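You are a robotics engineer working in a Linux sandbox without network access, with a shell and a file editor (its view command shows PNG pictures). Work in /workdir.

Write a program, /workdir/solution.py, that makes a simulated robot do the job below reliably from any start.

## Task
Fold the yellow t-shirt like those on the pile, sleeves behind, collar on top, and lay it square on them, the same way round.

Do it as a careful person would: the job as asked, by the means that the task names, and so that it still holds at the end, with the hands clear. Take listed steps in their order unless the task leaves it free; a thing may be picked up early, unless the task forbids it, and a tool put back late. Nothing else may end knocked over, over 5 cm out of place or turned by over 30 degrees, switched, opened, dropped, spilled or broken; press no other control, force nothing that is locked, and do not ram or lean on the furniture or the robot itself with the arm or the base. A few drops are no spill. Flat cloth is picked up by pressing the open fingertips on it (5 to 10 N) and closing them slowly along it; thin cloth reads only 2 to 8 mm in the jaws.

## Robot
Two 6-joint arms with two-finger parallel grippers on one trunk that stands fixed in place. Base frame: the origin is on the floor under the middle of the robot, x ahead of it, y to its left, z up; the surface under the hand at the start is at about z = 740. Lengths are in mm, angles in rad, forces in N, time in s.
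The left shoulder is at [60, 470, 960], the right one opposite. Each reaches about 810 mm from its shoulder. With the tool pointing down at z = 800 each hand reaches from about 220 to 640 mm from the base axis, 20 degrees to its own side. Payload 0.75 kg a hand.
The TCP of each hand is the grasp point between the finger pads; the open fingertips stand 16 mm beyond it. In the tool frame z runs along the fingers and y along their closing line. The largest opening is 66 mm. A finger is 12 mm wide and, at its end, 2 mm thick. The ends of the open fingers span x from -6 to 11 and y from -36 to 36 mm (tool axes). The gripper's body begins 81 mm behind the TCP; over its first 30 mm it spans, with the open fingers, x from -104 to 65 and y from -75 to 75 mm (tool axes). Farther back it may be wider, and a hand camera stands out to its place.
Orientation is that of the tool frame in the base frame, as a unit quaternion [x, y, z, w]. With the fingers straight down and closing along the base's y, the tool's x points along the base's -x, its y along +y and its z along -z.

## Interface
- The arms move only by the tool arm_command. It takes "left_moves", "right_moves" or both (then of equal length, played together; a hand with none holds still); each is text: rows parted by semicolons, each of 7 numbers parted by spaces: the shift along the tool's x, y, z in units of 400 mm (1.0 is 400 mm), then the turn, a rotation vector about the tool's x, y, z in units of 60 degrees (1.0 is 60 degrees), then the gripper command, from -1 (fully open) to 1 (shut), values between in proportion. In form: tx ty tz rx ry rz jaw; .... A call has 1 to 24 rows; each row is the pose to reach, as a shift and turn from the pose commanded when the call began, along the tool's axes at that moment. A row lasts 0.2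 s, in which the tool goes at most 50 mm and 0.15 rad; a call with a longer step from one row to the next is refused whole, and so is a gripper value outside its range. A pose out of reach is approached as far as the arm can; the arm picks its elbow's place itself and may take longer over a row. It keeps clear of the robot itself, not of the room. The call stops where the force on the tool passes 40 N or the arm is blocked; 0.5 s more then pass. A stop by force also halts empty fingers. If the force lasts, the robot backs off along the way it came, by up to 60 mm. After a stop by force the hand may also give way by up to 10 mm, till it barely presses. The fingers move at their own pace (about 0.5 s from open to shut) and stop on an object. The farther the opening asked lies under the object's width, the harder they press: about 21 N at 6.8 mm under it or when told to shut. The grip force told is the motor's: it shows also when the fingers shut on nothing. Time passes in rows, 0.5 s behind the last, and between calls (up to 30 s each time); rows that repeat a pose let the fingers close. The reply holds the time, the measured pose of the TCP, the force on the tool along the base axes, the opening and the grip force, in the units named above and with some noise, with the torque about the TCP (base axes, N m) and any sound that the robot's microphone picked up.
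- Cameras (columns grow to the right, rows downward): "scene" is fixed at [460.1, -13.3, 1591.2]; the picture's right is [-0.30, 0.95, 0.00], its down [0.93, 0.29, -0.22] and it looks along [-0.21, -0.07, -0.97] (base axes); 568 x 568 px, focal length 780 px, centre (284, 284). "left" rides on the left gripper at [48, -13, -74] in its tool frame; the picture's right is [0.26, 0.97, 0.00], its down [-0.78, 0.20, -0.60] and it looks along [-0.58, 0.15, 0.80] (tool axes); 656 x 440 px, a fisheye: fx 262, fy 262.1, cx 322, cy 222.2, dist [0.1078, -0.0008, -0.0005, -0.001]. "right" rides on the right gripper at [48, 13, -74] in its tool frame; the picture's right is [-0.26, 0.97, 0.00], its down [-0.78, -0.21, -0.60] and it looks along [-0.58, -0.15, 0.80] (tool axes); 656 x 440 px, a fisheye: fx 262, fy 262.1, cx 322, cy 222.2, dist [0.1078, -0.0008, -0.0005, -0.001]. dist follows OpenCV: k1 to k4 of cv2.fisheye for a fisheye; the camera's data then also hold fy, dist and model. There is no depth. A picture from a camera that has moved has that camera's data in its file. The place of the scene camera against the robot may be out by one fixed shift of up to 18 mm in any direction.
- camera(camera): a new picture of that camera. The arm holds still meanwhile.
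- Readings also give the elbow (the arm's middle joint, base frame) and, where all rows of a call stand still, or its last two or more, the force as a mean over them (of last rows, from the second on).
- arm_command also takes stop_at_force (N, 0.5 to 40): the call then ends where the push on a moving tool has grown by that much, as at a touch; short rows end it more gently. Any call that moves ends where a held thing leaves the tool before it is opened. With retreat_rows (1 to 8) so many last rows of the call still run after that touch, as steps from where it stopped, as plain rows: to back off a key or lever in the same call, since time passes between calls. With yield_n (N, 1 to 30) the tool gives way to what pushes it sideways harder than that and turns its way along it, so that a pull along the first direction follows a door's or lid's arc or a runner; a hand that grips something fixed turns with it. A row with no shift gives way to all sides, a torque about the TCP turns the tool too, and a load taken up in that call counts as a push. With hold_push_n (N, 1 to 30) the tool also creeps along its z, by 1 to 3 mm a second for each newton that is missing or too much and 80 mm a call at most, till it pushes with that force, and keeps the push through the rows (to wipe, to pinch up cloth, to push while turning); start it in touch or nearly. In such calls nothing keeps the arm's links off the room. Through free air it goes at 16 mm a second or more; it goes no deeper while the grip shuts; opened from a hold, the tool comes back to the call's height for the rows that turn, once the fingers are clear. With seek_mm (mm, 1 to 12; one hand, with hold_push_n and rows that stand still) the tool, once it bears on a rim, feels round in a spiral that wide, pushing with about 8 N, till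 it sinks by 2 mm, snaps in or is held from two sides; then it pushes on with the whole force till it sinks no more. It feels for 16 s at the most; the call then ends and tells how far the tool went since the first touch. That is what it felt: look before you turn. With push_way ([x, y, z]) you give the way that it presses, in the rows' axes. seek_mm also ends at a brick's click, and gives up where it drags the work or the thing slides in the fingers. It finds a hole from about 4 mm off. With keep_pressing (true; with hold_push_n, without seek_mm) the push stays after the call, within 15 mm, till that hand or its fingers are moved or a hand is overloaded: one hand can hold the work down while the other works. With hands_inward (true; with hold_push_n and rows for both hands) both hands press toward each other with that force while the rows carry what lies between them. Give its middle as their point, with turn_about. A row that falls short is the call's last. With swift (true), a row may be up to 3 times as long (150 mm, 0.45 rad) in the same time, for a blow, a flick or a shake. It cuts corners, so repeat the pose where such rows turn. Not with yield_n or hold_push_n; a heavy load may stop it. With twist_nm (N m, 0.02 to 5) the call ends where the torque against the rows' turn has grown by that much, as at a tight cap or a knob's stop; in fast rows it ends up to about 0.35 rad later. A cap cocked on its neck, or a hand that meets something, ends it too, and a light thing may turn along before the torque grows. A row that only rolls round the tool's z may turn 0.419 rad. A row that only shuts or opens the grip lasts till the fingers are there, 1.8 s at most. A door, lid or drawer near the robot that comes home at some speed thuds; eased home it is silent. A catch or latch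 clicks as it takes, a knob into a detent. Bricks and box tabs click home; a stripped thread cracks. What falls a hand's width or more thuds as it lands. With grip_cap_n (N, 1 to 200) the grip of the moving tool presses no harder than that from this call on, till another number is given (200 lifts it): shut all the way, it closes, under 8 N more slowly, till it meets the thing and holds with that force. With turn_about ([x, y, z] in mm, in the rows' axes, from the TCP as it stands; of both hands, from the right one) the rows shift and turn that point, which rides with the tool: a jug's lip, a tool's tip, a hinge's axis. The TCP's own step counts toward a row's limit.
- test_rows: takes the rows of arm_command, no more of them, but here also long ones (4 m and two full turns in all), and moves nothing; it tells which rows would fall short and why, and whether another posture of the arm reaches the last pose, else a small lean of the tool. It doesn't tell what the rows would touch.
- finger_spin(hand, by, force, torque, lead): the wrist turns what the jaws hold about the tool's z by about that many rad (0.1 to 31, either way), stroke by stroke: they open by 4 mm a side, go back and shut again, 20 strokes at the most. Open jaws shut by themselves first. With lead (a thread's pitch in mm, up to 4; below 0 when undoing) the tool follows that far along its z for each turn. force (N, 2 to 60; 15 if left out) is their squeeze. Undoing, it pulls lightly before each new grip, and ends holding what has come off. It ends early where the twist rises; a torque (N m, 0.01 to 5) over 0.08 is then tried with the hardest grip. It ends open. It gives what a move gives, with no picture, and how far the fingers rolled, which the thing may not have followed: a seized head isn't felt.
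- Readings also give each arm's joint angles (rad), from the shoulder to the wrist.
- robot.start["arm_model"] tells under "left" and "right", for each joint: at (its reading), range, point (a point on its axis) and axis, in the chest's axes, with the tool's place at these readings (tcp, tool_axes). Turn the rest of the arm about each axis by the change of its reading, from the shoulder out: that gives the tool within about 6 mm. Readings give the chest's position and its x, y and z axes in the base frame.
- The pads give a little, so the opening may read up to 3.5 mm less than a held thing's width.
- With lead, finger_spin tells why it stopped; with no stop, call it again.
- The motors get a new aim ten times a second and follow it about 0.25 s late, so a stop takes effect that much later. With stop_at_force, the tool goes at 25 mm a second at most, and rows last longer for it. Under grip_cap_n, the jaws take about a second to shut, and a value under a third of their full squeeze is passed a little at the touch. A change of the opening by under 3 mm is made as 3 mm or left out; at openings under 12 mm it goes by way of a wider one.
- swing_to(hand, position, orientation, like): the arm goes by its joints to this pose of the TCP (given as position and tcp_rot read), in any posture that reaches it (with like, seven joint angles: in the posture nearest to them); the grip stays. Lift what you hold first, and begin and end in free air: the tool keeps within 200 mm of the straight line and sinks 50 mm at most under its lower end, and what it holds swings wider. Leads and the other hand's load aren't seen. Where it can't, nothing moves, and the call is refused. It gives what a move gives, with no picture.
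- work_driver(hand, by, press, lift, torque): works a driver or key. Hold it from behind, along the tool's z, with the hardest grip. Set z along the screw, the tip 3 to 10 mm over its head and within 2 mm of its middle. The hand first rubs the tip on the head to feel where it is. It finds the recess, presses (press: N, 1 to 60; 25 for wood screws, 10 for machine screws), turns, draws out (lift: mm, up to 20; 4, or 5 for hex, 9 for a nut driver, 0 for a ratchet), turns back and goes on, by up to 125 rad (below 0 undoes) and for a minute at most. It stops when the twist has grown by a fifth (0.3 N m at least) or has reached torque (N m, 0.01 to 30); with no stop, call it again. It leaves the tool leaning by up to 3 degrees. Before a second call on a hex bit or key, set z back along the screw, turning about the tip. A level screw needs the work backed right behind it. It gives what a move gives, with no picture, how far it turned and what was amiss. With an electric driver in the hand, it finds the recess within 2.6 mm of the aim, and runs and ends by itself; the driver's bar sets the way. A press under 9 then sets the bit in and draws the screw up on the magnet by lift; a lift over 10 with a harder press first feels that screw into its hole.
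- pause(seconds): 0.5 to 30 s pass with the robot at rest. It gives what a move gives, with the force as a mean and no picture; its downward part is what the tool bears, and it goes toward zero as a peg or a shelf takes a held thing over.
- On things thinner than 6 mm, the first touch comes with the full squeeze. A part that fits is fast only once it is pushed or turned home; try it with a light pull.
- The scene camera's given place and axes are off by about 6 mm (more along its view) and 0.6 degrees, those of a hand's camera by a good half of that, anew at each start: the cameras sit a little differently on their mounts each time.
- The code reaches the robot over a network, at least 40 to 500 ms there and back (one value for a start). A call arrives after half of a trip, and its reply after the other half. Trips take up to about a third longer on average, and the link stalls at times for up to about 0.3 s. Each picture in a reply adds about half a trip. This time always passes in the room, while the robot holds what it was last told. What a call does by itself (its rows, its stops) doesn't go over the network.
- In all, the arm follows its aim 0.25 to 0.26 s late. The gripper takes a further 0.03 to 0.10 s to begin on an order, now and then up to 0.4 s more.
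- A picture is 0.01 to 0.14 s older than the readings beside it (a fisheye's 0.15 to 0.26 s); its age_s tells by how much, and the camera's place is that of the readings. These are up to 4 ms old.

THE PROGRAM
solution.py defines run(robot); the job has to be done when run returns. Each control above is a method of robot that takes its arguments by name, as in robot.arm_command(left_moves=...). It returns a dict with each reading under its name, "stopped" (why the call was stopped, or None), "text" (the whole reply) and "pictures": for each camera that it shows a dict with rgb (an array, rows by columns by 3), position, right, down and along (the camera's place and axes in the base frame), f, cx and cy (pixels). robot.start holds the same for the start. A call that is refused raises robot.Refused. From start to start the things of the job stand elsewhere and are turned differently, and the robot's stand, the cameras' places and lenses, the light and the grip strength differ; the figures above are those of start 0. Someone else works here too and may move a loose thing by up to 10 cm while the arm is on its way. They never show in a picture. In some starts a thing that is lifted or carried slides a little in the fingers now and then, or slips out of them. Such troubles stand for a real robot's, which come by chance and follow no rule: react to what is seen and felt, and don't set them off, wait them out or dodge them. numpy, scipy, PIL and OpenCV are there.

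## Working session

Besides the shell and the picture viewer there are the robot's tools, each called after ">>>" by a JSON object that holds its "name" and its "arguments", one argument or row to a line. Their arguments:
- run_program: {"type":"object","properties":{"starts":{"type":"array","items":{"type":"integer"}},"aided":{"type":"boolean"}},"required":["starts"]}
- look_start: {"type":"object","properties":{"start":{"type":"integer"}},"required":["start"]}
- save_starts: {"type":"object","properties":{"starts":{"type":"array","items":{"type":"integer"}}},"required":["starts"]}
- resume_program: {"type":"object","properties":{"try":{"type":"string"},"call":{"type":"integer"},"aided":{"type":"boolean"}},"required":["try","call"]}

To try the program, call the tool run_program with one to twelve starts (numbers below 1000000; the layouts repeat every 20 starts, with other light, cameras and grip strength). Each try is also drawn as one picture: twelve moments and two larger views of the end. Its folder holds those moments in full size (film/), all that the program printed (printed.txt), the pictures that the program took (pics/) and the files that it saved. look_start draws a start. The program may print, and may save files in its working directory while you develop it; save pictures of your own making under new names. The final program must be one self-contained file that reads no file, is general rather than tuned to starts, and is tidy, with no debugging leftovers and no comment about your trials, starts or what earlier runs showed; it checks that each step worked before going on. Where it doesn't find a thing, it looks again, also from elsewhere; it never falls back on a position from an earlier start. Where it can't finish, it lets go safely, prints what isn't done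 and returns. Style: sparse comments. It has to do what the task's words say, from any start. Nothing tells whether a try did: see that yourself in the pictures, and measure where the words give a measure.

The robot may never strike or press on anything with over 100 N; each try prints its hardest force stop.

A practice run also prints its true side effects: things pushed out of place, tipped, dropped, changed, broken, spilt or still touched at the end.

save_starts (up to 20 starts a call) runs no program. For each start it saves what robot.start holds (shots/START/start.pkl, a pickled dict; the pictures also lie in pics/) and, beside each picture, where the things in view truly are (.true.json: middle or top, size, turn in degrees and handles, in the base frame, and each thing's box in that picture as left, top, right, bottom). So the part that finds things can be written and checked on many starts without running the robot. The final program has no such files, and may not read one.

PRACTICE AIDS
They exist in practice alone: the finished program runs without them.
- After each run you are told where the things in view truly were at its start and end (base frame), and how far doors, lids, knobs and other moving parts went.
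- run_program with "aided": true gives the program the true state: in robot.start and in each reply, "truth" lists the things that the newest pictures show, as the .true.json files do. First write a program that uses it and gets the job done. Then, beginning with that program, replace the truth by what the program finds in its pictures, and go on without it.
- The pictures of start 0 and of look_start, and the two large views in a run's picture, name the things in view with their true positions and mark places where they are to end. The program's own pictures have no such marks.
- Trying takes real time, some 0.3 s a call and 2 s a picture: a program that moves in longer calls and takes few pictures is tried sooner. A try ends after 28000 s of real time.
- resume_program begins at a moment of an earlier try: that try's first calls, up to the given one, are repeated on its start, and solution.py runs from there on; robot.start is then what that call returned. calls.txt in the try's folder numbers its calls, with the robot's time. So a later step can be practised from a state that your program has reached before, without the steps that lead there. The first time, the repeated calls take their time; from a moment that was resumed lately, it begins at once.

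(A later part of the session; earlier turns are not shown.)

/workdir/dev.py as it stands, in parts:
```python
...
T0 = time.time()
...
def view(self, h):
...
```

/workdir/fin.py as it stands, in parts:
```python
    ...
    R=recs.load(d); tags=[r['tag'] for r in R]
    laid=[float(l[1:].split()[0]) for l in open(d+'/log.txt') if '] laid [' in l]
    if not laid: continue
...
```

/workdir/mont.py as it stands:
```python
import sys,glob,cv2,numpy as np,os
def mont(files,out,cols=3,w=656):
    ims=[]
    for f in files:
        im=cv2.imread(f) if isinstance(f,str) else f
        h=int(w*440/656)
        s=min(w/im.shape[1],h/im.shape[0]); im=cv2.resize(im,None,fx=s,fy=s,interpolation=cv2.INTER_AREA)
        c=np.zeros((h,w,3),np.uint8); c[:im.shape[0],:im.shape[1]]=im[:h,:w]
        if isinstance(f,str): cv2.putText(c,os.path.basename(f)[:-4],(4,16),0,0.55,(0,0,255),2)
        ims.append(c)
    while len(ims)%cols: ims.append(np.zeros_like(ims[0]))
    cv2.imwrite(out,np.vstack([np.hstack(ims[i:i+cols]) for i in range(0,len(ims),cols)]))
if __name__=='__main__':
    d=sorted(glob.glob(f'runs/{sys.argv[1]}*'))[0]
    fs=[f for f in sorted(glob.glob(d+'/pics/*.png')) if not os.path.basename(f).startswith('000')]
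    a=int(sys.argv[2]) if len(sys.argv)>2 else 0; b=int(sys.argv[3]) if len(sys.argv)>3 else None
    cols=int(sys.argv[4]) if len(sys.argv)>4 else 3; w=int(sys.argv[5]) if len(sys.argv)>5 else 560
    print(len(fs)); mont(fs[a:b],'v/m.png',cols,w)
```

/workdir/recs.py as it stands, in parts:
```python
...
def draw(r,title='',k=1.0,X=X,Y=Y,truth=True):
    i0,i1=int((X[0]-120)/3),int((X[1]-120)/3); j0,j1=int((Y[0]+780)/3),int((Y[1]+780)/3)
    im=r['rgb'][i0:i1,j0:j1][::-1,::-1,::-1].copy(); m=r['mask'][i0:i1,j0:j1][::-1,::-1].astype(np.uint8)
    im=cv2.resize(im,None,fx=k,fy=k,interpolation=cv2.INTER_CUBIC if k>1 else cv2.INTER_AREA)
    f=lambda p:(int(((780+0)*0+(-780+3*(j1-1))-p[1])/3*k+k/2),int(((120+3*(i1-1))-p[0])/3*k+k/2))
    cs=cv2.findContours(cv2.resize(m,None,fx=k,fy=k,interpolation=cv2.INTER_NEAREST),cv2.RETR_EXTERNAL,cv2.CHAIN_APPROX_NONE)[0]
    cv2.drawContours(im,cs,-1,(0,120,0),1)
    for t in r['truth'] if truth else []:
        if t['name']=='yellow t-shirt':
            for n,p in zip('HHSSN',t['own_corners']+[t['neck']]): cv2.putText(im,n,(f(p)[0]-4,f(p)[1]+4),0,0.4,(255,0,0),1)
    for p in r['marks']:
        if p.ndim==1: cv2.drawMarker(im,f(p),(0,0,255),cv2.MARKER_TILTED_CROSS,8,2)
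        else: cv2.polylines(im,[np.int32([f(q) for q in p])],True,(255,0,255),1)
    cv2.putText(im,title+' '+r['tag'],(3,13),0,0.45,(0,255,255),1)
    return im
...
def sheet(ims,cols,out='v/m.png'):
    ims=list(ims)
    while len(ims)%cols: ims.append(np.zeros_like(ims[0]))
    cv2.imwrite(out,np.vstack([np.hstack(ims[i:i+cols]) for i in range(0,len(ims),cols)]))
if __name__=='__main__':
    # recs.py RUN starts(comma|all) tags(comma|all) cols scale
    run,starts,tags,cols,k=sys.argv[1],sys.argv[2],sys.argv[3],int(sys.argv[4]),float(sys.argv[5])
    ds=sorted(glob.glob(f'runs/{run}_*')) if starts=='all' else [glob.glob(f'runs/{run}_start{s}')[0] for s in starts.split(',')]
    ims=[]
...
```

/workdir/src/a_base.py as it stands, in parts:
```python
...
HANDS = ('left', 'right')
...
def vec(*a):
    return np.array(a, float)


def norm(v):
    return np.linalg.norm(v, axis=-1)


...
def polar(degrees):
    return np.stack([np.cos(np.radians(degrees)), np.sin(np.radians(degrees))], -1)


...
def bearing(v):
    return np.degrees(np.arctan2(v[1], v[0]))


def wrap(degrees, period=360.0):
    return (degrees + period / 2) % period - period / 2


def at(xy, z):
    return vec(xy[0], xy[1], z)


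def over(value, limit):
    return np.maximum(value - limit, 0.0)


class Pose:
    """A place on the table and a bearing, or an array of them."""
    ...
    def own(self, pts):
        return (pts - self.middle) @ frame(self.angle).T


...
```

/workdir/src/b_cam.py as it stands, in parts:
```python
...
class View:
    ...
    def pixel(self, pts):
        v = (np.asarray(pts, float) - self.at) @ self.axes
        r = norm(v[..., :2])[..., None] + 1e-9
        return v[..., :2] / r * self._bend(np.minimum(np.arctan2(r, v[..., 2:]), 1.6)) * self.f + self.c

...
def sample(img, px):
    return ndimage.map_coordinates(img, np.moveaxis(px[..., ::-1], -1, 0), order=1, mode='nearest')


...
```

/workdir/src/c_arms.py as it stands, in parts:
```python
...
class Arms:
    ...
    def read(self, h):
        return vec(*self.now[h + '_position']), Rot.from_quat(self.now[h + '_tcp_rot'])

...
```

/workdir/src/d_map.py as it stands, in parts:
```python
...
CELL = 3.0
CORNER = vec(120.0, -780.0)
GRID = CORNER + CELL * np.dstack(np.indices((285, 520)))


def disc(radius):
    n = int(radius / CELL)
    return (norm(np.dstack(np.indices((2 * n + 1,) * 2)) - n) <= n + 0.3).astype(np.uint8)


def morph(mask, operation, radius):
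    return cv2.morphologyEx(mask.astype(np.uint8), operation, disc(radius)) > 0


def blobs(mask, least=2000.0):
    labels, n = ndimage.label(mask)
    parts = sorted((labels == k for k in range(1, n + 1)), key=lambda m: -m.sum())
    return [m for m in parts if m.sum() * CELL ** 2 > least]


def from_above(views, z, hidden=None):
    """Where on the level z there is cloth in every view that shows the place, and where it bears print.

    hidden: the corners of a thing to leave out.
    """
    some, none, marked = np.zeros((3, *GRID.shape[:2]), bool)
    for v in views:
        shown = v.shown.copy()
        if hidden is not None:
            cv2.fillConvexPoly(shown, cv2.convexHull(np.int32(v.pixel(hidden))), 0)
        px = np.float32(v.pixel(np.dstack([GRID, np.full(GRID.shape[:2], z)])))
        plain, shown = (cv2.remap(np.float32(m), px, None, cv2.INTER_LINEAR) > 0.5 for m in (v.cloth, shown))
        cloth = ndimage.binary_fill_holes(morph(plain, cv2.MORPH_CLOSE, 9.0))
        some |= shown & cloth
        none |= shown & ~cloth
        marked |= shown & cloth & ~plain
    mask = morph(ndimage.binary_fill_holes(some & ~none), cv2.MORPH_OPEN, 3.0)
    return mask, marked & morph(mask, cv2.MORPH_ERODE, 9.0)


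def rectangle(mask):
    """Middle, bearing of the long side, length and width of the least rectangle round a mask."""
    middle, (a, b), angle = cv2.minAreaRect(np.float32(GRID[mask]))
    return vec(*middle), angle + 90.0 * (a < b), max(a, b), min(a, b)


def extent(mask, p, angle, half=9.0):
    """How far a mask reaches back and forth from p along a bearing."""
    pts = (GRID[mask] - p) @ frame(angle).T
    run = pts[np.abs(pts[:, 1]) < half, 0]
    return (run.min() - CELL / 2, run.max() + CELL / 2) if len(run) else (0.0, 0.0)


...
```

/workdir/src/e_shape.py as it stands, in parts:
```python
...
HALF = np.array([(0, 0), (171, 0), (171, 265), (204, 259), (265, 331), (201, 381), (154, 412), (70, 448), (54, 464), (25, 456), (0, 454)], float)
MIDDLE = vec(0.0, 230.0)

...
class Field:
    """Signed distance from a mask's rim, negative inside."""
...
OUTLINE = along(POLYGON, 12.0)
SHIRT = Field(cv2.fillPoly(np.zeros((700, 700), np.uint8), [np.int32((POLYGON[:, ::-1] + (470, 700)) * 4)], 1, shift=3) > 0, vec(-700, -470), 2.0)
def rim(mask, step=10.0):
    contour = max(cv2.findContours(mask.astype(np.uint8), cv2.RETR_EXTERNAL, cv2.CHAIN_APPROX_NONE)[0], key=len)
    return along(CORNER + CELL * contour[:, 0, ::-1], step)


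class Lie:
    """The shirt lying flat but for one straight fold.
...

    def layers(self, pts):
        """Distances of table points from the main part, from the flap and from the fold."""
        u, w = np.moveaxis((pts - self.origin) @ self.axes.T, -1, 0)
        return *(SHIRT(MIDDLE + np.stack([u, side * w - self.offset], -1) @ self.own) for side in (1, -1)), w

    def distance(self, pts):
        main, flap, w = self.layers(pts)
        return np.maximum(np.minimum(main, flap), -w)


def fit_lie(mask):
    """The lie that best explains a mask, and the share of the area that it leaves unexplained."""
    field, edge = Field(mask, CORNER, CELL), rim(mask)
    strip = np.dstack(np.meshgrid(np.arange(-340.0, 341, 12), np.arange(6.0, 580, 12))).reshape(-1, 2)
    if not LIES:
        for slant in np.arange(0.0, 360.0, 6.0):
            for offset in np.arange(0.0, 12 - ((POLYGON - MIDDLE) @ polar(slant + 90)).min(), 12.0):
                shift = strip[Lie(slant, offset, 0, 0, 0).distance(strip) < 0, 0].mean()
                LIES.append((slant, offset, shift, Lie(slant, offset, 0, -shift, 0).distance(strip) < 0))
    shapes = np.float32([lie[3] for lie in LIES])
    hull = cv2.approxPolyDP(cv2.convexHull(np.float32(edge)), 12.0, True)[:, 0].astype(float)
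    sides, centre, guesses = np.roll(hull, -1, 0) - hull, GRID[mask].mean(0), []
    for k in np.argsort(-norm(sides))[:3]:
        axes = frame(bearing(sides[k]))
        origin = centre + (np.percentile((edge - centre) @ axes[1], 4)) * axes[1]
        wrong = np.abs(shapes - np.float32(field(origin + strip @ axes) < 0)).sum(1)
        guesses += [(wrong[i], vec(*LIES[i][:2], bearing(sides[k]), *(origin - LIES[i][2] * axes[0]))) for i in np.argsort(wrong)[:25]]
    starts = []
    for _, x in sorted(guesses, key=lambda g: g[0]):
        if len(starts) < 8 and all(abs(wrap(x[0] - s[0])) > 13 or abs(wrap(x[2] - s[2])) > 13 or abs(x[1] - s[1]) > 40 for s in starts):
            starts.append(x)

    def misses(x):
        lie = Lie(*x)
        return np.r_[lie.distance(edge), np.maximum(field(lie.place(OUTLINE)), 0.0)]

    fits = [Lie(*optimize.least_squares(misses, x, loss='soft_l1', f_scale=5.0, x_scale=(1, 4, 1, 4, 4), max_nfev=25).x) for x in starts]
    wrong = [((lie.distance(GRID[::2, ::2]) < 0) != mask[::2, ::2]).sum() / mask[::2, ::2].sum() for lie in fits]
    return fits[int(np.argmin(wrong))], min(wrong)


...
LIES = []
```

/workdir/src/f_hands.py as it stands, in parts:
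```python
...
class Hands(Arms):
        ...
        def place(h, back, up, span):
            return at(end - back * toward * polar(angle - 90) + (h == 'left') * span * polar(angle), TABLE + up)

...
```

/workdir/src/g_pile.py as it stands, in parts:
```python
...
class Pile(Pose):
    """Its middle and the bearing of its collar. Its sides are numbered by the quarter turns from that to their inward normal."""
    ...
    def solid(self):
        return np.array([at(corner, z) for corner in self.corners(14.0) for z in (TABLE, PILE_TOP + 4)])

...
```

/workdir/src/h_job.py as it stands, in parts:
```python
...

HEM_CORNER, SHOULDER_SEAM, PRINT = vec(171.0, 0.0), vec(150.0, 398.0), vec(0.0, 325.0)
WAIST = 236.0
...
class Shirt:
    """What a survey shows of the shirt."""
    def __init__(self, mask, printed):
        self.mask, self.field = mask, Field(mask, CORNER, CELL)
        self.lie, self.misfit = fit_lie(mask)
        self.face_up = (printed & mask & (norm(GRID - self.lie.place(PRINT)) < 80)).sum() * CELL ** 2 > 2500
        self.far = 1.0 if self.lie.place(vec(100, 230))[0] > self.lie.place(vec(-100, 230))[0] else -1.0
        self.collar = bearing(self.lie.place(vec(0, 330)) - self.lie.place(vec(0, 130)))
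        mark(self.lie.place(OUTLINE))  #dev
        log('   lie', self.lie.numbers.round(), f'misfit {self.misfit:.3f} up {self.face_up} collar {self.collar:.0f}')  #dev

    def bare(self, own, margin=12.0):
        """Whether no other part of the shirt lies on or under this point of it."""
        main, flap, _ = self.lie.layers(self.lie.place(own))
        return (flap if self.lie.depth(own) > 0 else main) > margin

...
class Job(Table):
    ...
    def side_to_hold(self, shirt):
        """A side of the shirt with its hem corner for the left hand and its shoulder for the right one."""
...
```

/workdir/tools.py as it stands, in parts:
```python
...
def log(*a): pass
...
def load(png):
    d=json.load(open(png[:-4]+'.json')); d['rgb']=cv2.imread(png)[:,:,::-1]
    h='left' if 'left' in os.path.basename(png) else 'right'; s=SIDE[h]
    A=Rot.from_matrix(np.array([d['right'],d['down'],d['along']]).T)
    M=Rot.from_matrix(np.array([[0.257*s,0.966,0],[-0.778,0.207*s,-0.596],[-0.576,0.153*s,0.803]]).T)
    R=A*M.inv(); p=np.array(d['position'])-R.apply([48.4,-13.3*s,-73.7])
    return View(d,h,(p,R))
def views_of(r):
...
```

View /workdir/v/m.png

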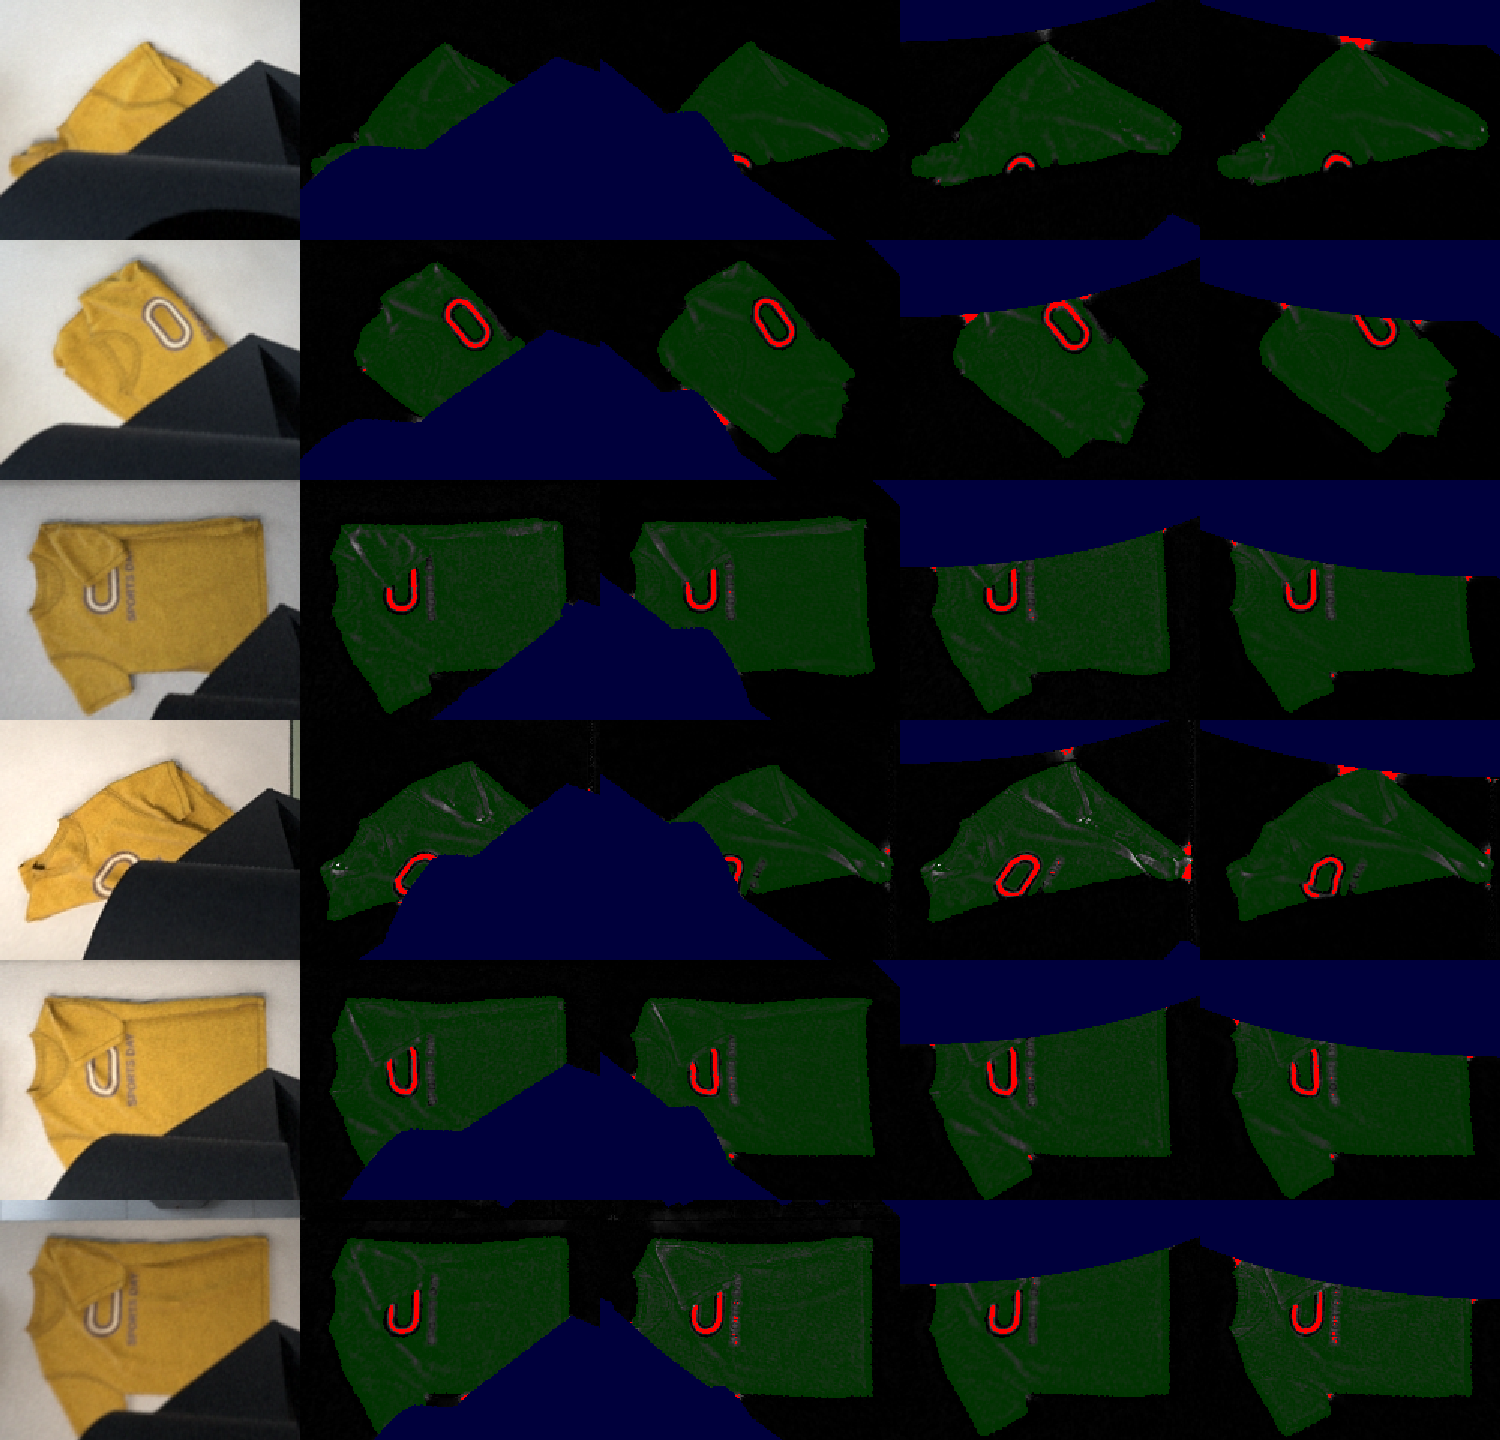

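```bash
cd /workdir && python - <<'E'
p='src/d_map.py'; s=open(p).read()
a=s.index("def from_above("); b=s.index("def rectangle(")
s=s[:a]+'''def one_from_above(view, z, hidden=None):
    """What a view shows of the level z: the places that it covers, cloth, and the white stripe of the print's ring.

    hidden: the corners of a thing to leave out.
    """
    shown = view.shown.copy()
    if hidden is not None:
        cv2.fillConvexPoly(shown, cv2.convexHull(np.int32(view.pixel(hidden))), 0)
    px = np.float32(view.pixel(np.dstack([GRID, np.full(GRID.shape[:2], z)])))
    plain, shown, blue = (cv2.remap(np.float32(m), px, None, cv2.INTER_LINEAR) for m in (view.cloth, shown, view.rgb[..., 2]))
    plain, shown = plain > 0.5, shown > 0.5
    blue = np.where(shown, blue, 255) + 10
    thin = (blue > 1.7 * cv2.morphologyEx(blue, cv2.MORPH_OPEN, disc(13.0))) & shown & ~plain & morph(plain, cv2.MORPH_DILATE, 18.0)
    stripe = np.any([plain & False] + blobs(thin, 350.0), 0)
    return shown, ndimage.binary_fill_holes(morph(plain | morph(stripe, cv2.MORPH_DILATE, 7.0), cv2.MORPH_CLOSE, 9.0)), stripe


def from_above(views, z, hidden=None):
    """Where on the level z there is cloth in every view that shows the place, and where it bears the stripe."""
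    shown, cloth, stripe = np.moveaxis([one_from_above(v, z, hidden) for v in views], 1, 0)
    mask = morph(ndimage.binary_fill_holes((shown & cloth).any(0) & ~(shown & ~cloth).any(0)), cv2.MORPH_OPEN, 3.0)
    return mask, mask & (2 * stripe.sum(0) >= np.maximum(shown.sum(0), 1))


def find_ring(printed, toward):
    """The pose of the print's ring, with the bearing nearest toward, and the share of the ring that shows in place."""
    pts = GRID[printed]
    if len(pts) < 80:
        return None, 0.0

    def misses(x):
        v, u = Pose(x[:2], x[2]).own(pts).T
        return np.hypot(over(np.abs(u), RING[0]), v) - RING[1]

    fits = [optimize.least_squares(misses, vec(*pts.mean(0), toward + turn), loss='soft_l1', f_scale=3.0) for turn in (-60, 0, 60)]
    x = min(fits, key=lambda fit: fit.cost).x
    ring, out = Pose(x[:2], toward + wrap(x[2] - toward, 180.0)), polar(np.arange(5.0, 360.0, 10.0))
    line = np.vstack([out * RING[1] + np.sign(out) * (0, RING[0]), [(v, u) for v in (-RING[1], RING[1]) for u in np.linspace(-RING[0], RING[0], 14)]])
    return ring, (norm(ring.own(pts)[:, None] - line).min(0) < 4.5).mean()


'''+s[b:]
s=s.replace("GRID = CORNER + CELL * np.dstack(np.indices((285, 520)))\n","GRID = CORNER + CELL * np.dstack(np.indices((285, 520)))\nRING = (29.0, 24.0)\n")
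s=s.replace('''    labels, n = ndimage.label(mask)
    parts = sorted((labels == k for k in range(1, n + 1)), key=lambda m: -m.sum())
    return [m for m in parts if m.sum() * CELL ** 2 > least]
''','''    labels, _ = ndimage.label(mask, np.ones((3, 3)))
    areas = np.bincount(labels[mask], minlength=1) * CELL ** 2
    return [labels == k for k in np.argsort(-areas) if areas[k] > least]
''')
open(p,'w').write(s)
E
cat > prep.py <<'E'
# prep.py RUN... : cache masks of open/half records with the current from_above
from tools import *
import recs
from multiprocessing import Pool
def one(d):
    out=[]; L=open(d+'/log.txt').read().splitlines()
    l=[x for x in L if x.startswith('pile [')][0]; n=[float(x) for x in l.replace('[',' ').replace(']',' ').split()[1:]]; pile=Pile(vec(*n[:2]),n[2])
    for i,r in enumerate(recs.load(d)):
        if r['tag']=='pile':
            q=r['marks'][0]; pile=Pile(q.mean(0),bearing(q[0]-q[3]))
        if r['tag'] in('open','half','flat'):
            m,p=from_above(views_of(r),748 if r['tag']=='half' else 744,pile.solid()); m=blobs(m,5000)[0]
            T=[t for t in r['truth'] if t['name']=='yellow t-shirt']
            out.append(dict(name=d[5:8]+'.'+d.split('start')[-1]+':'+str(i),tag=r['tag'],mask=m,printed=p&m,rgb=r['rgb'],truth=T,marks=[]))
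    return out
if __name__=='__main__':
    for run in sys.argv[1:]:
        with Pool(2) as P: pickle.dump(sum(P.map(one,sorted(glob.glob(f'runs/{run}_*'))),[]),open(f'v/prep{run}.pkl','wb'))
E
time python prep.py 026 046; cat > t8.py <<'E'
from tools import *
R=sum([pickle.load(open(f'v/prep{r}.pkl','rb')) for r in ('026','046')],[])
seen=set()
for r in R:
    if not r['truth']: continue
    t=r['truth'][0]; neck=vec(*t['neck'][:2]); pts=GRID[r['printed']]
    if len(pts)<80 or (r['tag']=='open' and r['mask'].sum()*9<125000): continue
    ring,share=find_ring(r['printed'],bearing(neck-pts.mean(0)))
    def m(x):
        v,u=Pose(x[:2],x[2]).own(pts).T; return np.hypot(over(np.abs(u),x[3]),v)-x[4]
    x=optimize.least_squares(m,vec(*ring.middle,ring.angle,29,24),loss='soft_l1',f_scale=3).x
    H=ring.own(np.array(t['own_corners'])[:,:2]).round()
    print(r['name'],r['tag'],len(pts),'share %.2f'%share,'ang %.0f'%ring.angle,'neck',ring.own(neck).round(),'a,r',x[3:].round(1),H.astype(int).tolist(), 'back',[round(extent(r['mask'],ring.place(0,u),ring.angle,6)[0]) for u in (-120,-90,0,90,120)] if r['tag']=='half' else np.round(extent(r['mask'],ring.place(-85,0),ring.angle+90)))
E
python t8.py
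```

```text
026.10:4 open 285 share 1.00 ang -93 neck [139.  11.] a,r [24.2 24.9] [[-325, 114], [-308, -178], [69, -136], [8, 170]] back [-179.  152.]
026.12:4 open 210 share 1.00 ang -124 neck [143.  -4.] a,r [25.8 25.1] [[-162, -62], [-313, -140], [56, -262], [44, 258]] back [-178.  138.]
026.12:5 open 236 share 1.00 ang -93 neck [144.  -2.] a,r [23.7 25.6] [[-305, 146], [-310, -180], [39, -67], [35, 260]] back [-160.  159.]
026.13:6 open 189 share 0.84 ang -92 neck [147. -11.] a,r [24.6 24.4] [[-327, 145], [-312, -139], [51, -39], [37, 242]] back [-143.  167.]
026.17:7 open 298 share 1.00 ang -88 neck [130.  -4.] a,r [25.6 23.6] [[-327, 137], [-318, -138], [32, -61], [34, 249]] back [-147.  162.]
026.18:5 open 233 share 1.00 ang -95 neck [138.  -4.] a,r [23.2 25. ] [[-345, 139], [-317, -186], [42, -38], [25, 253]] back [-154.  167.]
026.3:11 open 235 share 1.00 ang -97 neck [132.   2.] a,r [27.4 23.5] [[-310, 100], [-255, -139], [21, -134], [20, 255]] back [-165.  155.]
026.4:7 open 191 share 0.62 ang -94 neck [144.  -3.] a,r [21.4 24.9] [[-332, 162], [-313, -142], [57, 4], [44, 257]] back [-129.  172.]
026.5:11 open 236 share 0.83 ang -87 neck [120. -20.] a,r [23.  24.9] [[-321, 189], [-331, -130], [43, -36], [36, 237]] back [-132.  184.]
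026.7:5 open 186 share 0.78 ang -89 neck [156.  -5.] a,r [23.2 24.5] [[-324, 153], [-302, -128], [61, -31], [47, 247]] back [-128.  173.]
026.8:7 open 154 share 0.64 ang -95 neck [142.   4.] a,r [24.4 24.5] [[-344, 145], [-307, -143], [56, 1], [15, 249]] back [-133.  167.]
046.1:5 open 167 share 0.64 ang -92 neck [145.  -8.] a,r [18.8 25.3] [[-332, 152], [-303, -144], [64, -4], [33, 250]] back [-133.  173.]
046.1:6 half 246 share 0.98 ang -37 neck [142. -35.] a,r [22.3 25.4] [[171, 123], [84, -130], [61, -122], [72, 198]] back [-94, -91, -86, -76, -67]
046.1:10 half 248 share 1.00 ang -37 neck [142. -35.] a,r [22.3 25.4] [[170, 124], [84, -130], [62, -122], [71, 199]] back [-93, -90, -86, -76, -68]
046.11:12 open 263 share 0.92 ang -85 neck [136.  -8.] a,r [25.6 23.7] [[-309, 206], [-323, -103], [42, -137], [55, 258]] back [-130.  189.]
046.11:13 half 322 share 1.00 ang -38 neck [149.  -2.] a,r [25.5 24.7] [[164, 141], [96, -107], [55, -159], [62, 227]] back [-93, -98, -92, -80, -73]
046.11:17 half 323 share 1.00 ang -38 neck [149.  -2.] a,r [25.7 24.8] [[165, 140], [96, -107], [54, -159], [63, 227]] back [-94, -99, -92, -81, -73]
046.14:5 open 198 share 0.70 ang -84 neck [130. -21.] a,r [24.6 23.5] [[-323, 211], [-334, -90], [48, -15], [63, 253]] back [-120.  189.]
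046.14:6 half 202 share 0.77 ang -40 neck [136.  -6.] a,r [23.5 25.6] [[82, 134], [58, -124], [14, -20], [54, 175]] back [-88, -79, -84, -82, -81]
046.14:10 half 199 share 0.77 ang -39 neck [136.  -6.] a,r [23.6 25.6] [[82, 134], [57, -124], [14, -20], [54, 175]] back [-87, -79, -84, -82, -79]
046.15:7 open 145 share 0.61 ang -90 neck [135.  -0.] a,r [26.3 24.9] [[-329, 178], [-311, -120], [29, -2], [39, 255]] back [-114.  180.]
046.15:8 half 258 share 0.95 ang -39 neck [142. -13.] a,r [24.2 24.3] [[138, 138], [70, -134], [24, -159], [10, 199]] back [-108, -94, -78, -90, -89]
046.15:11 half 262 share 0.98 ang -39 neck [142. -13.] a,r [24.1 24.3] [[138, 139], [70, -134], [24, -159], [10, 199]] back [-108, -94, -78, -91, -90]
046.16:4 open 239 share 1.00 ang -80 neck [159.  15.] a,r [26.9 23.1] [[-298, 135], [-300, -141], [70, -240], [26, 252]] back [-165.  163.]
046.16:5 half 246 share 0.94 ang -51 neck [156.  20.] a,r [21.9 25.2] [[134, 178], [190, -141], [55, -174], [53, 182]] back [-57, -63, -72, -86, -85]
046.16:10 half 254 share 0.98 ang -50 neck [156.  18.] a,r [22.2 25. ] [[136, 176], [188, -144], [53, -175], [55, 181]] back [-61, -66, -74, -83, -83]
046.19:4 open 252 share 1.00 ang -87 neck [139.  -5.] a,r [25.7 24.9] [[-265, 64], [-303, -129], [64, -56], [31, 261]] back [-140.  166.]
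046.3:6 open 195 share 0.83 ang -89 neck [144.   3.] a,r [24.2 24.2] [[-335, 140], [-317, -146], [40, -36], [15, 252]] back [-130.  164.]
046.3:7 half 207 share 0.94 ang -45 neck [141.   2.] a,r [22.5 25.3] [[125, 179], [96, -143], [40, -52], [0, 187]] back [-76, -64, -79, -89, -90]
046.3:11 half 220 share 0.92 ang -45 neck [141.   2.] a,r [22.5 25.2] [[125, 180], [97, -143], [40, -52], [-1, 186]] back [-75, -65, -81, -90, -88]
046.5:7 open 284 share 1.00 ang -95 neck [143. -17.] a,r [24.6 25.1] [[-334, 124], [-310, -200], [57, -44], [10, 194]] back [-165.  161.]
046.5:8 half 265 share 1.00 ang -47 neck [145. -15.] a,r [23.4 25.6] [[155, 157], [118, -163], [34, -54], [52, 147]] back [-69, -76, -81, -81, -76]
046.5:13 half 255 share 1.00 ang -46 neck [145. -15.] a,r [23.3 25.7] [[156, 157], [118, -163], [34, -54], [53, 147]] back [-71, -76, -81, -79, -75]
046.6:11 open 208 share 0.72 ang -91 neck [143.   1.] a,r [21.  24.4] [[-322, 171], [-319, -140], [45, -26], [51, 259]] back [-134.  179.]
046.9:9 open 331 share 1.00 ang -90 neck [140.   7.] a,r [25.9 24.3] [[-320, 84], [-260, -152], [36, -55], [17, 262]] back [-147.  162.]
046.9:10 half 185 share 0.95 ang -49 neck [137.  -9.] a,r [26.1 23.8] [[162, 184], [202, -85], [34, -46], [55, 255]] back [-38, -46, -45, -55, -53]
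046.9:15 half 257 share 0.95 ang -48 neck [138. -11.] a,r [27.1 23.5] [[165, 181], [201, -88], [34, -47], [60, 254]] back [-39, -44, -48, -55, -54]
real	0m20.682s
user	0m35.809s
sys	0m1.827s
```

```bash
cd /workdir && cat > t9.py <<'E'
from tools import *
import recs
V,U=np.meshgrid(np.arange(40,200,2.0),np.arange(-130,131,2.0),indexing='ij')
def patch(views,ring,z):
    acc=0;n=0
    for v in views:
        px=np.float32(v.pixel(np.dstack([ring.place(V,U),np.full(V.shape,z)])))
        g=np.log(cv2.remap(np.float32(v.rgb[...,:2].mean(2)),px,None,cv2.INTER_LINEAR)+5)
        w=cv2.remap(np.float32(v.shown&v.cloth),px,None,cv2.INTER_LINEAR)>0.99
        w=cv2.erode(np.uint8(w),np.ones((3,3))).astype(np.float32)
        g=g-cv2.GaussianBlur(g*w,(0,0),9)/(cv2.GaussianBlur(w,(0,0),9)+1e-6)
        k=w/(norm(v.at-at(ring.place(100,0),z))/500)**6
        acc=acc+g*k;n=n+k
    return acc/(n+1e-9)
if __name__=='__main__':
  ims=[];P=[]
  for d in sorted(glob.glob('runs/046_*'))+['runs/045_start17','runs/043_start17']:
    R=recs.load(d); H=[r for r in R if r['tag']=='half']
    if not H: continue
    r=H[-1]; vs=views_of(r); m,p=from_above(vs,748); t=[t for t in r['truth'] if t['name']=='yellow t-shirt'][0]; neck=vec(*t['neck'][:2])
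    ring,share=find_ring(p&r['mask']|p&morph(r['mask'],cv2.MORPH_DILATE,40),-45)
    g=patch(vs,ring,748); a,b=ring.own(neck); P.append((d,g,a,b))
    im=cv2.resize(np.uint8(np.clip(128+g*700,0,255)),None,fx=3,fy=3); im=cv2.cvtColor(im,cv2.COLOR_GRAY2BGR)
    cv2.circle(im,(int((b+130)*1.5),int((a-40)*1.5)),3,(0,0,255),-1); im=im[::-1,::-1].copy(); cv2.putText(im,d[5:],(3,15),0,0.5,(0,255,255),1); ims.append(im)
  pickle.dump(P,open('v/coll.pkl','wb')); recs.sheet(ims,4)
E
sed -i 's/RING = (29.0, 24.0)/RING = (24.5, 24.5)/' src/d_map.py; python t9.py
```

```text
(no output)
```

View /workdir/v/m.png

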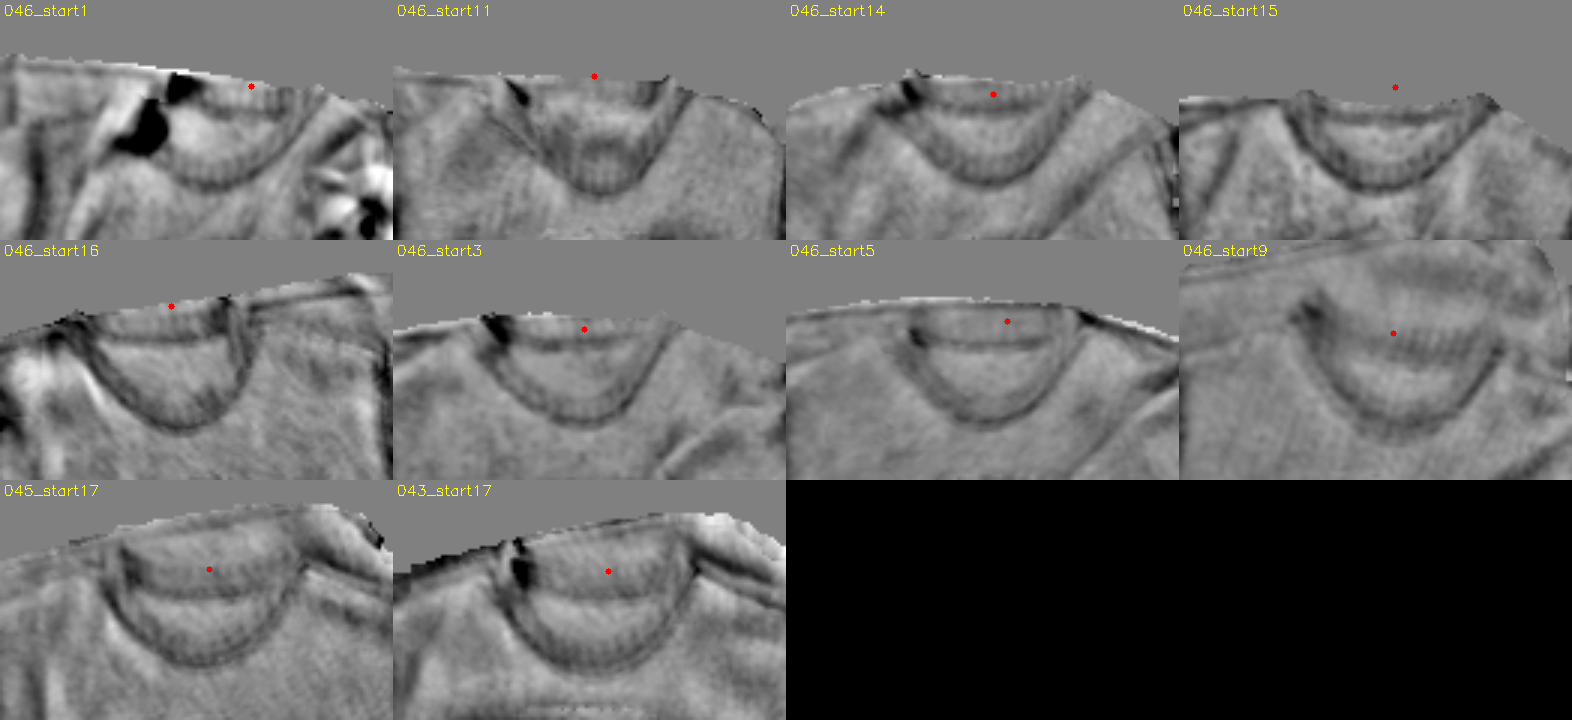

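```bash
cd /workdir && cat >> src/d_map.py <<'E'


def find_collar(views, ring, z):
    """The middle of the collar's top, from the darker U of its ribbing beyond the print's ring."""
    corner = vec(40.0, -130.0)
    spots = ring.place(*np.moveaxis(corner + 2.0 * np.dstack(np.indices((80, 131))), -1, 0))
    total, weights = 0.0, 1e-9
    for v in views:
        px = np.float32(v.pixel(np.dstack([spots, np.full(spots.shape[:2], z)])))
        grey, cloth = (cv2.remap(np.float32(m), px, None, cv2.INTER_LINEAR) for m in (np.log(v.rgb[..., :2].mean(2) + 5), v.shown & v.cloth))
        cloth = cv2.erode(np.float32(cloth > 0.99), np.ones((3, 3)))
        weight = cloth * (500 / norm(v.at - at(spots[30, 65], z))) ** 6
        total += weight * (grey - cv2.GaussianBlur(grey * cloth, (0, 0), 9) / (cv2.GaussianBlur(cloth, (0, 0), 9) + 1e-6))
        weights += weight
    shade = ndimage.gaussian_filter(np.clip(total / weights, -0.05, 0.05), 1.0)
    ahead, aside, turn, width = (a.reshape(-1, 1) for a in np.meshgrid(np.arange(66.0, 100, 2), np.arange(-26.0, 27, 2), np.arange(-21.0, 22, 3), (0.85, 1.0)))
    apex, u = Pose(np.stack([ahead, aside], -1), turn), np.linspace(-52.0, 52.0, 21)

    def along_band(out):
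        slope = 0.032 * u
        cells = (apex.place(0.016 * u * u - out / np.hypot(1, slope), u * width + out * slope / np.hypot(1, slope)) - corner) / 2
        return sample(shade, cells[..., ::-1]).mean(1)

    contrast = 0.7 * along_band(12.0) + 0.3 * along_band(-13.0) - (along_band(3.0) + along_band(-3.0)) / 2 - 2e-5 * (turn[:, 0] - aside[:, 0] / 2) ** 2
    best = np.argmax(contrast)
    return ring.place(*apex.place(60.0, 0.0)[best, 0]), contrast[best]
E
cat > t10.py <<'E'
from tools import *
import recs,re,time
for d in sorted(glob.glob('runs/046_*'))+['runs/045_start17','runs/043_start17']:
    R=recs.load(d); H=[r for r in R if r['tag']=='half']
    if not H: continue
    r=H[-1]; vs=views_of(r); m,p=from_above(vs,748); t=[t for t in r['truth'] if t['name']=='yellow t-shirt'][0]; neck=vec(*t['neck'][:2])
    ring,share=find_ring(p&morph(r['mask'],cv2.MORPH_DILATE,40),-45)
    t0=time.time(); c,k=find_collar(vs,ring,748); t0=time.time()-t0
    F=Pose(ring.middle,bearing(c-ring.middle))
    L=[l for l in open(d+'/log.txt') if not l.startswith('     own')]; s=''
    hang=[i for i,l in enumerate(L) if '] hang [' in l]
    if hang and '046' in d:
        tips=lambda l:[vec(*map(float,x.split())) for x in re.findall(r'\| [lr] \[([^\]]*)\]',l)]
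        a,b=tips([l for l in L[:hang[0]] if 'pinched' in l][-1]); P=Pose(a[:2],bearing(b-a))
        fin=[l for l in L if 'on pile' in l][0]; nk=vec(*map(float,re.search(r'neck \[([^\]]*)\]',fin).group(1).split()))
        tp=[l for l in L[hang[0]:] if 'true pile' in l][0]; n=[float(x) for x in re.findall(r'-?\d+',tp)]; T=Pose(vec(*n[:2]),n[2])
        tq=[l for l in L[:hang[0]] if 'true pile' in l][-1]; n=[float(x) for x in re.findall(r'-?\d+',tq)]; T0=Pose(vec(*n[:2]),n[2])
        a2,b2=tips([l for l in L if '] laid [' in l][0]); Q=Pose(a2[:2],bearing(b2-a2))
        s=f'| neck from pinch line {P.own(neck).round()} after {Q.own(T.place(*nk)).round()} ring {P.own(ring.middle).round()} hands on pile {T.own(a2[:2]).round()} {T.own(b2[:2]).round()} pile moved {T0.own(T.middle).round()} {T.angle-T0.angle}'
    print(d[5:],'collar',ring.own(c).round(),'neck-collar',(F.own(neck)-F.own(c)).round(),'k %.3f'%k,s)
E
python t10.py
```

```text
046_start1 collar [134. -13.] neck-collar [ 10. -22.] k 0.052 | neck from pinch line [204.  69.] after [209.  70.] ring [60. 92.] hands on pile [-109.  -82.] [ 55. -91.] pile moved [0. 0.] 0.0
046_start11 collar [130.  -7.] neck-collar [19.  5.] k 0.051 | neck from pinch line [211. 112.] after [219.  98.] ring [63. 93.] hands on pile [-113.  -74.] [ 48. -82.] pile moved [0. 0.] 0.0
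046_start14 collar [138.  -3.] neck-collar [-1. -3.] k 0.058 | neck from pinch line [192.  82.] after [203.  62.] ring [55. 86.] hands on pile [-105.  -84.] [ 54. -91.] pile moved [ 3. -2.] 1.0
046_start15 collar [132.  -5.] neck-collar [10. -7.] k 0.056 | neck from pinch line [197.  70.] after [199.  56.] ring [57. 91.] hands on pile [-112.  -70.] [ 43. -87.] pile moved [0. 0.] 0.0
046_start16 collar [136.  14.] neck-collar [20.  2.] k 0.062 | neck from pinch line [203.  97.] after [212.  80.] ring [47. 93.] hands on pile [-108.  -77.] [ 52. -80.] pile moved [0. 0.] 0.0
046_start3 collar [138.  10.] neck-collar [ 3. -6.] k 0.050 | neck from pinch line [191.  74.] after [193.  58.] ring [52. 90.] hands on pile [-103.  -79.] [ 53. -91.] pile moved [0. 0.] 0.0
046_start5 collar [138.  -2.] neck-collar [  8. -13.] k 0.049 | neck from pinch line [199.  75.] after [202.  65.] ring [53. 90.] hands on pile [-103.  -85.] [ 57. -86.] pile moved [-1. -1.] 0.0
046_start9 collar [130. -20.] neck-collar [ 7. 10.] k 0.046 
045_start17 collar [136.  -2.] neck-collar [ 4. -6.] k 0.050 
043_start17 collar [130.  -2.] neck-collar [  9. -10.] k 0.051 
```

```bash
cd /workdir && python - <<'E'
p='src/d_map.py'; s=open(p).read()
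s=s.replace('''def find_ring(printed, toward):''','''def off_ring(ahead, aside):
    return np.hypot(over(np.abs(aside), RING), ahead) - RING


def find_ring(printed, toward):''')
s=s.replace('''        v, u = Pose(x[:2], x[2]).own(pts).T
        return np.hypot(over(np.abs(u), RING[0]), v) - RING[1]
''','''        return off_ring(*Pose(x[:2], x[2]).own(pts).T)
''')
s=s.replace("line = np.vstack([out * RING[1] + np.sign(out) * (0, RING[0]), [(v, u) for v in (-RING[1], RING[1]) for u in np.linspace(-RING[0], RING[0], 14)]])",
"line = RING * np.vstack([out + np.sign(out) * (0, 1), [(v, u) for v in (-1, 1) for u in np.linspace(-1, 1, 12)]])")
s=s.replace("RING = (24.5, 24.5)","RING = 24.5")
open(p,'w').write(s)
p='src/e_shape.py'; s=open(p).read()
s=s.replace("MIDDLE = vec(0.0, 230.0)","MIDDLE, PRINT = vec(0.0, 230.0), vec(0.0, 318.0)")
s=s.replace('''    def layers(self, pts):
        """Distances of table points from the main part, from the flap and from the fold."""
        u, w = np.moveaxis((pts - self.origin) @ self.axes.T, -1, 0)
        return *(SHIRT(MIDDLE + np.stack([u, side * w - self.offset], -1) @ self.own) for side in (1, -1)), w

    def distance(self, pts):
        main, flap, w = self.layers(pts)
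        return np.maximum(np.minimum(main, flap), -w)
''','''    def layers(self, pts):
        """The own points that lie at these table points: of the main part, and of the flap."""
        u, w = np.moveaxis((pts - self.origin) @ self.axes.T, -1, 0)
        return np.array([MIDDLE + np.stack([u, side * w - self.offset], -1) @ self.own for side in (1, -1)])

    def distance(self, pts):
        return np.maximum(SHIRT(self.layers(pts)).min(0), (self.origin - pts) @ self.axes[1])

    def off_print(self, pts):
        return np.abs(off_ring(*(self.layers(pts) - PRINT).T[::-1])).min(-1)
''')
s=s.replace('''def fit_lie(mask):
    """The lie that best explains a mask, and the share of the area that it leaves unexplained."""
    field, edge = Field(mask, CORNER, CELL), rim(mask)
''','''def fit_lie(mask, printed):
    """The lie that best explains a mask and the print on it, and the share of the area that it leaves unexplained."""
    field, edge, stripe = Field(mask, CORNER, CELL), rim(mask), GRID[printed][::8]
''')
s=s.replace('''                LIES.append((slant, offset, shift, Lie(slant, offset, 0, -shift, 0).distance(strip) < 0))
    shapes = np.float32([lie[3] for lie in LIES])
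''','''                lie = Lie(slant, offset, 0, -shift, 0)
                LIES.append((slant, offset, shift, lie.distance(strip) < 0, lie.place(PRINT)))
    shapes, prints = (np.float32([lie[k] for lie in LIES]) for k in (3, 4))
''')
s=s.replace('''< 0)).sum(1)
''','''< 0)).sum(1)
        if len(stripe):
            wrong += over(norm(origin + prints @ axes - stripe.mean(0)), 35)
''')
s=s.replace("np.maximum(field(lie.place(OUTLINE)), 0.0)]","np.maximum(field(lie.place(OUTLINE)), 0.0), lie.off_print(stripe)]")
s=s.replace('''    return fits[int(np.argmin(wrong))], min(wrong)''','''    best = np.argmin([share + over(lie.off_print(stripe), 15).sum() / (500 * len(stripe) + 1) for share, lie in zip(wrong, fits)])
    return fits[best], wrong[best]''')
open(p,'w').write(s)
p='src/h_job.py'; s=open(p).read()
s=s.replace("fit_lie(mask)","fit_lie(mask, printed)").replace("main, flap, _ = self.lie.layers(self.lie.place(own))","main, flap = SHIRT(self.lie.layers(self.lie.place(own)))")
s=s.replace("HEM_CORNER, SHOULDER_SEAM, PRINT = vec(171.0, 0.0), vec(150.0, 398.0), vec(0.0, 325.0)","HEM_CORNER, SHOULDER_SEAM = vec(171.0, 0.0), vec(150.0, 398.0)").replace("CELL ** 2 > 2500","CELL ** 2 > 900")
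open(p,'w').write(s)
E
cat > t11.py <<'E'
from tools import *
import recs
from multiprocessing import Pool
def mark(*a): pass
import tools; tools.mark=mark
R=[r for k in sys.argv[1].split(',') for r in pickle.load(open(f'v/prep{k}.pkl','rb')) if r['tag']=='open' and int(sys.argv[2])<r['mask'].sum()*9e-3<=int(sys.argv[3])]
def one(r):
    s=Shirt(r['mask'],r['printed']); t=r['truth'][0]; T=np.array(t['own_corners']+[t['neck']])[:,:2]
    own=np.array([(171,0),(-171,0),(265,331),(-265,331),(0,454)],float); P=s.lie.place(own)
    err=min(np.mean(norm(P[o]-T)) for o in ([0,1,2,3,4],[1,0,3,2,4],[0,1,3,2,4],[1,0,2,3,4]))
    spots=Job.side_to_hold(None,s)
    r['marks']=[s.lie.place(OUTLINE)]+([spots[h][0] for h in HANDS] if spots else []); r['tag']=f'm{s.misfit:.2f} e{err:.0f} s{s.lie.numbers[0]%360:.0f}'
    return recs.draw(r,r['name'][1:],0.95,X=(220,780),Y=(-250,520))
with Pool(2) as P: ims=P.map(one,R)
print(len(ims)); recs.sheet(ims,8)
E
time python t11.py 026,046 50 122
```

```text
41
real	0m19.382s
user	0m29.366s
sys	0m1.042s
```

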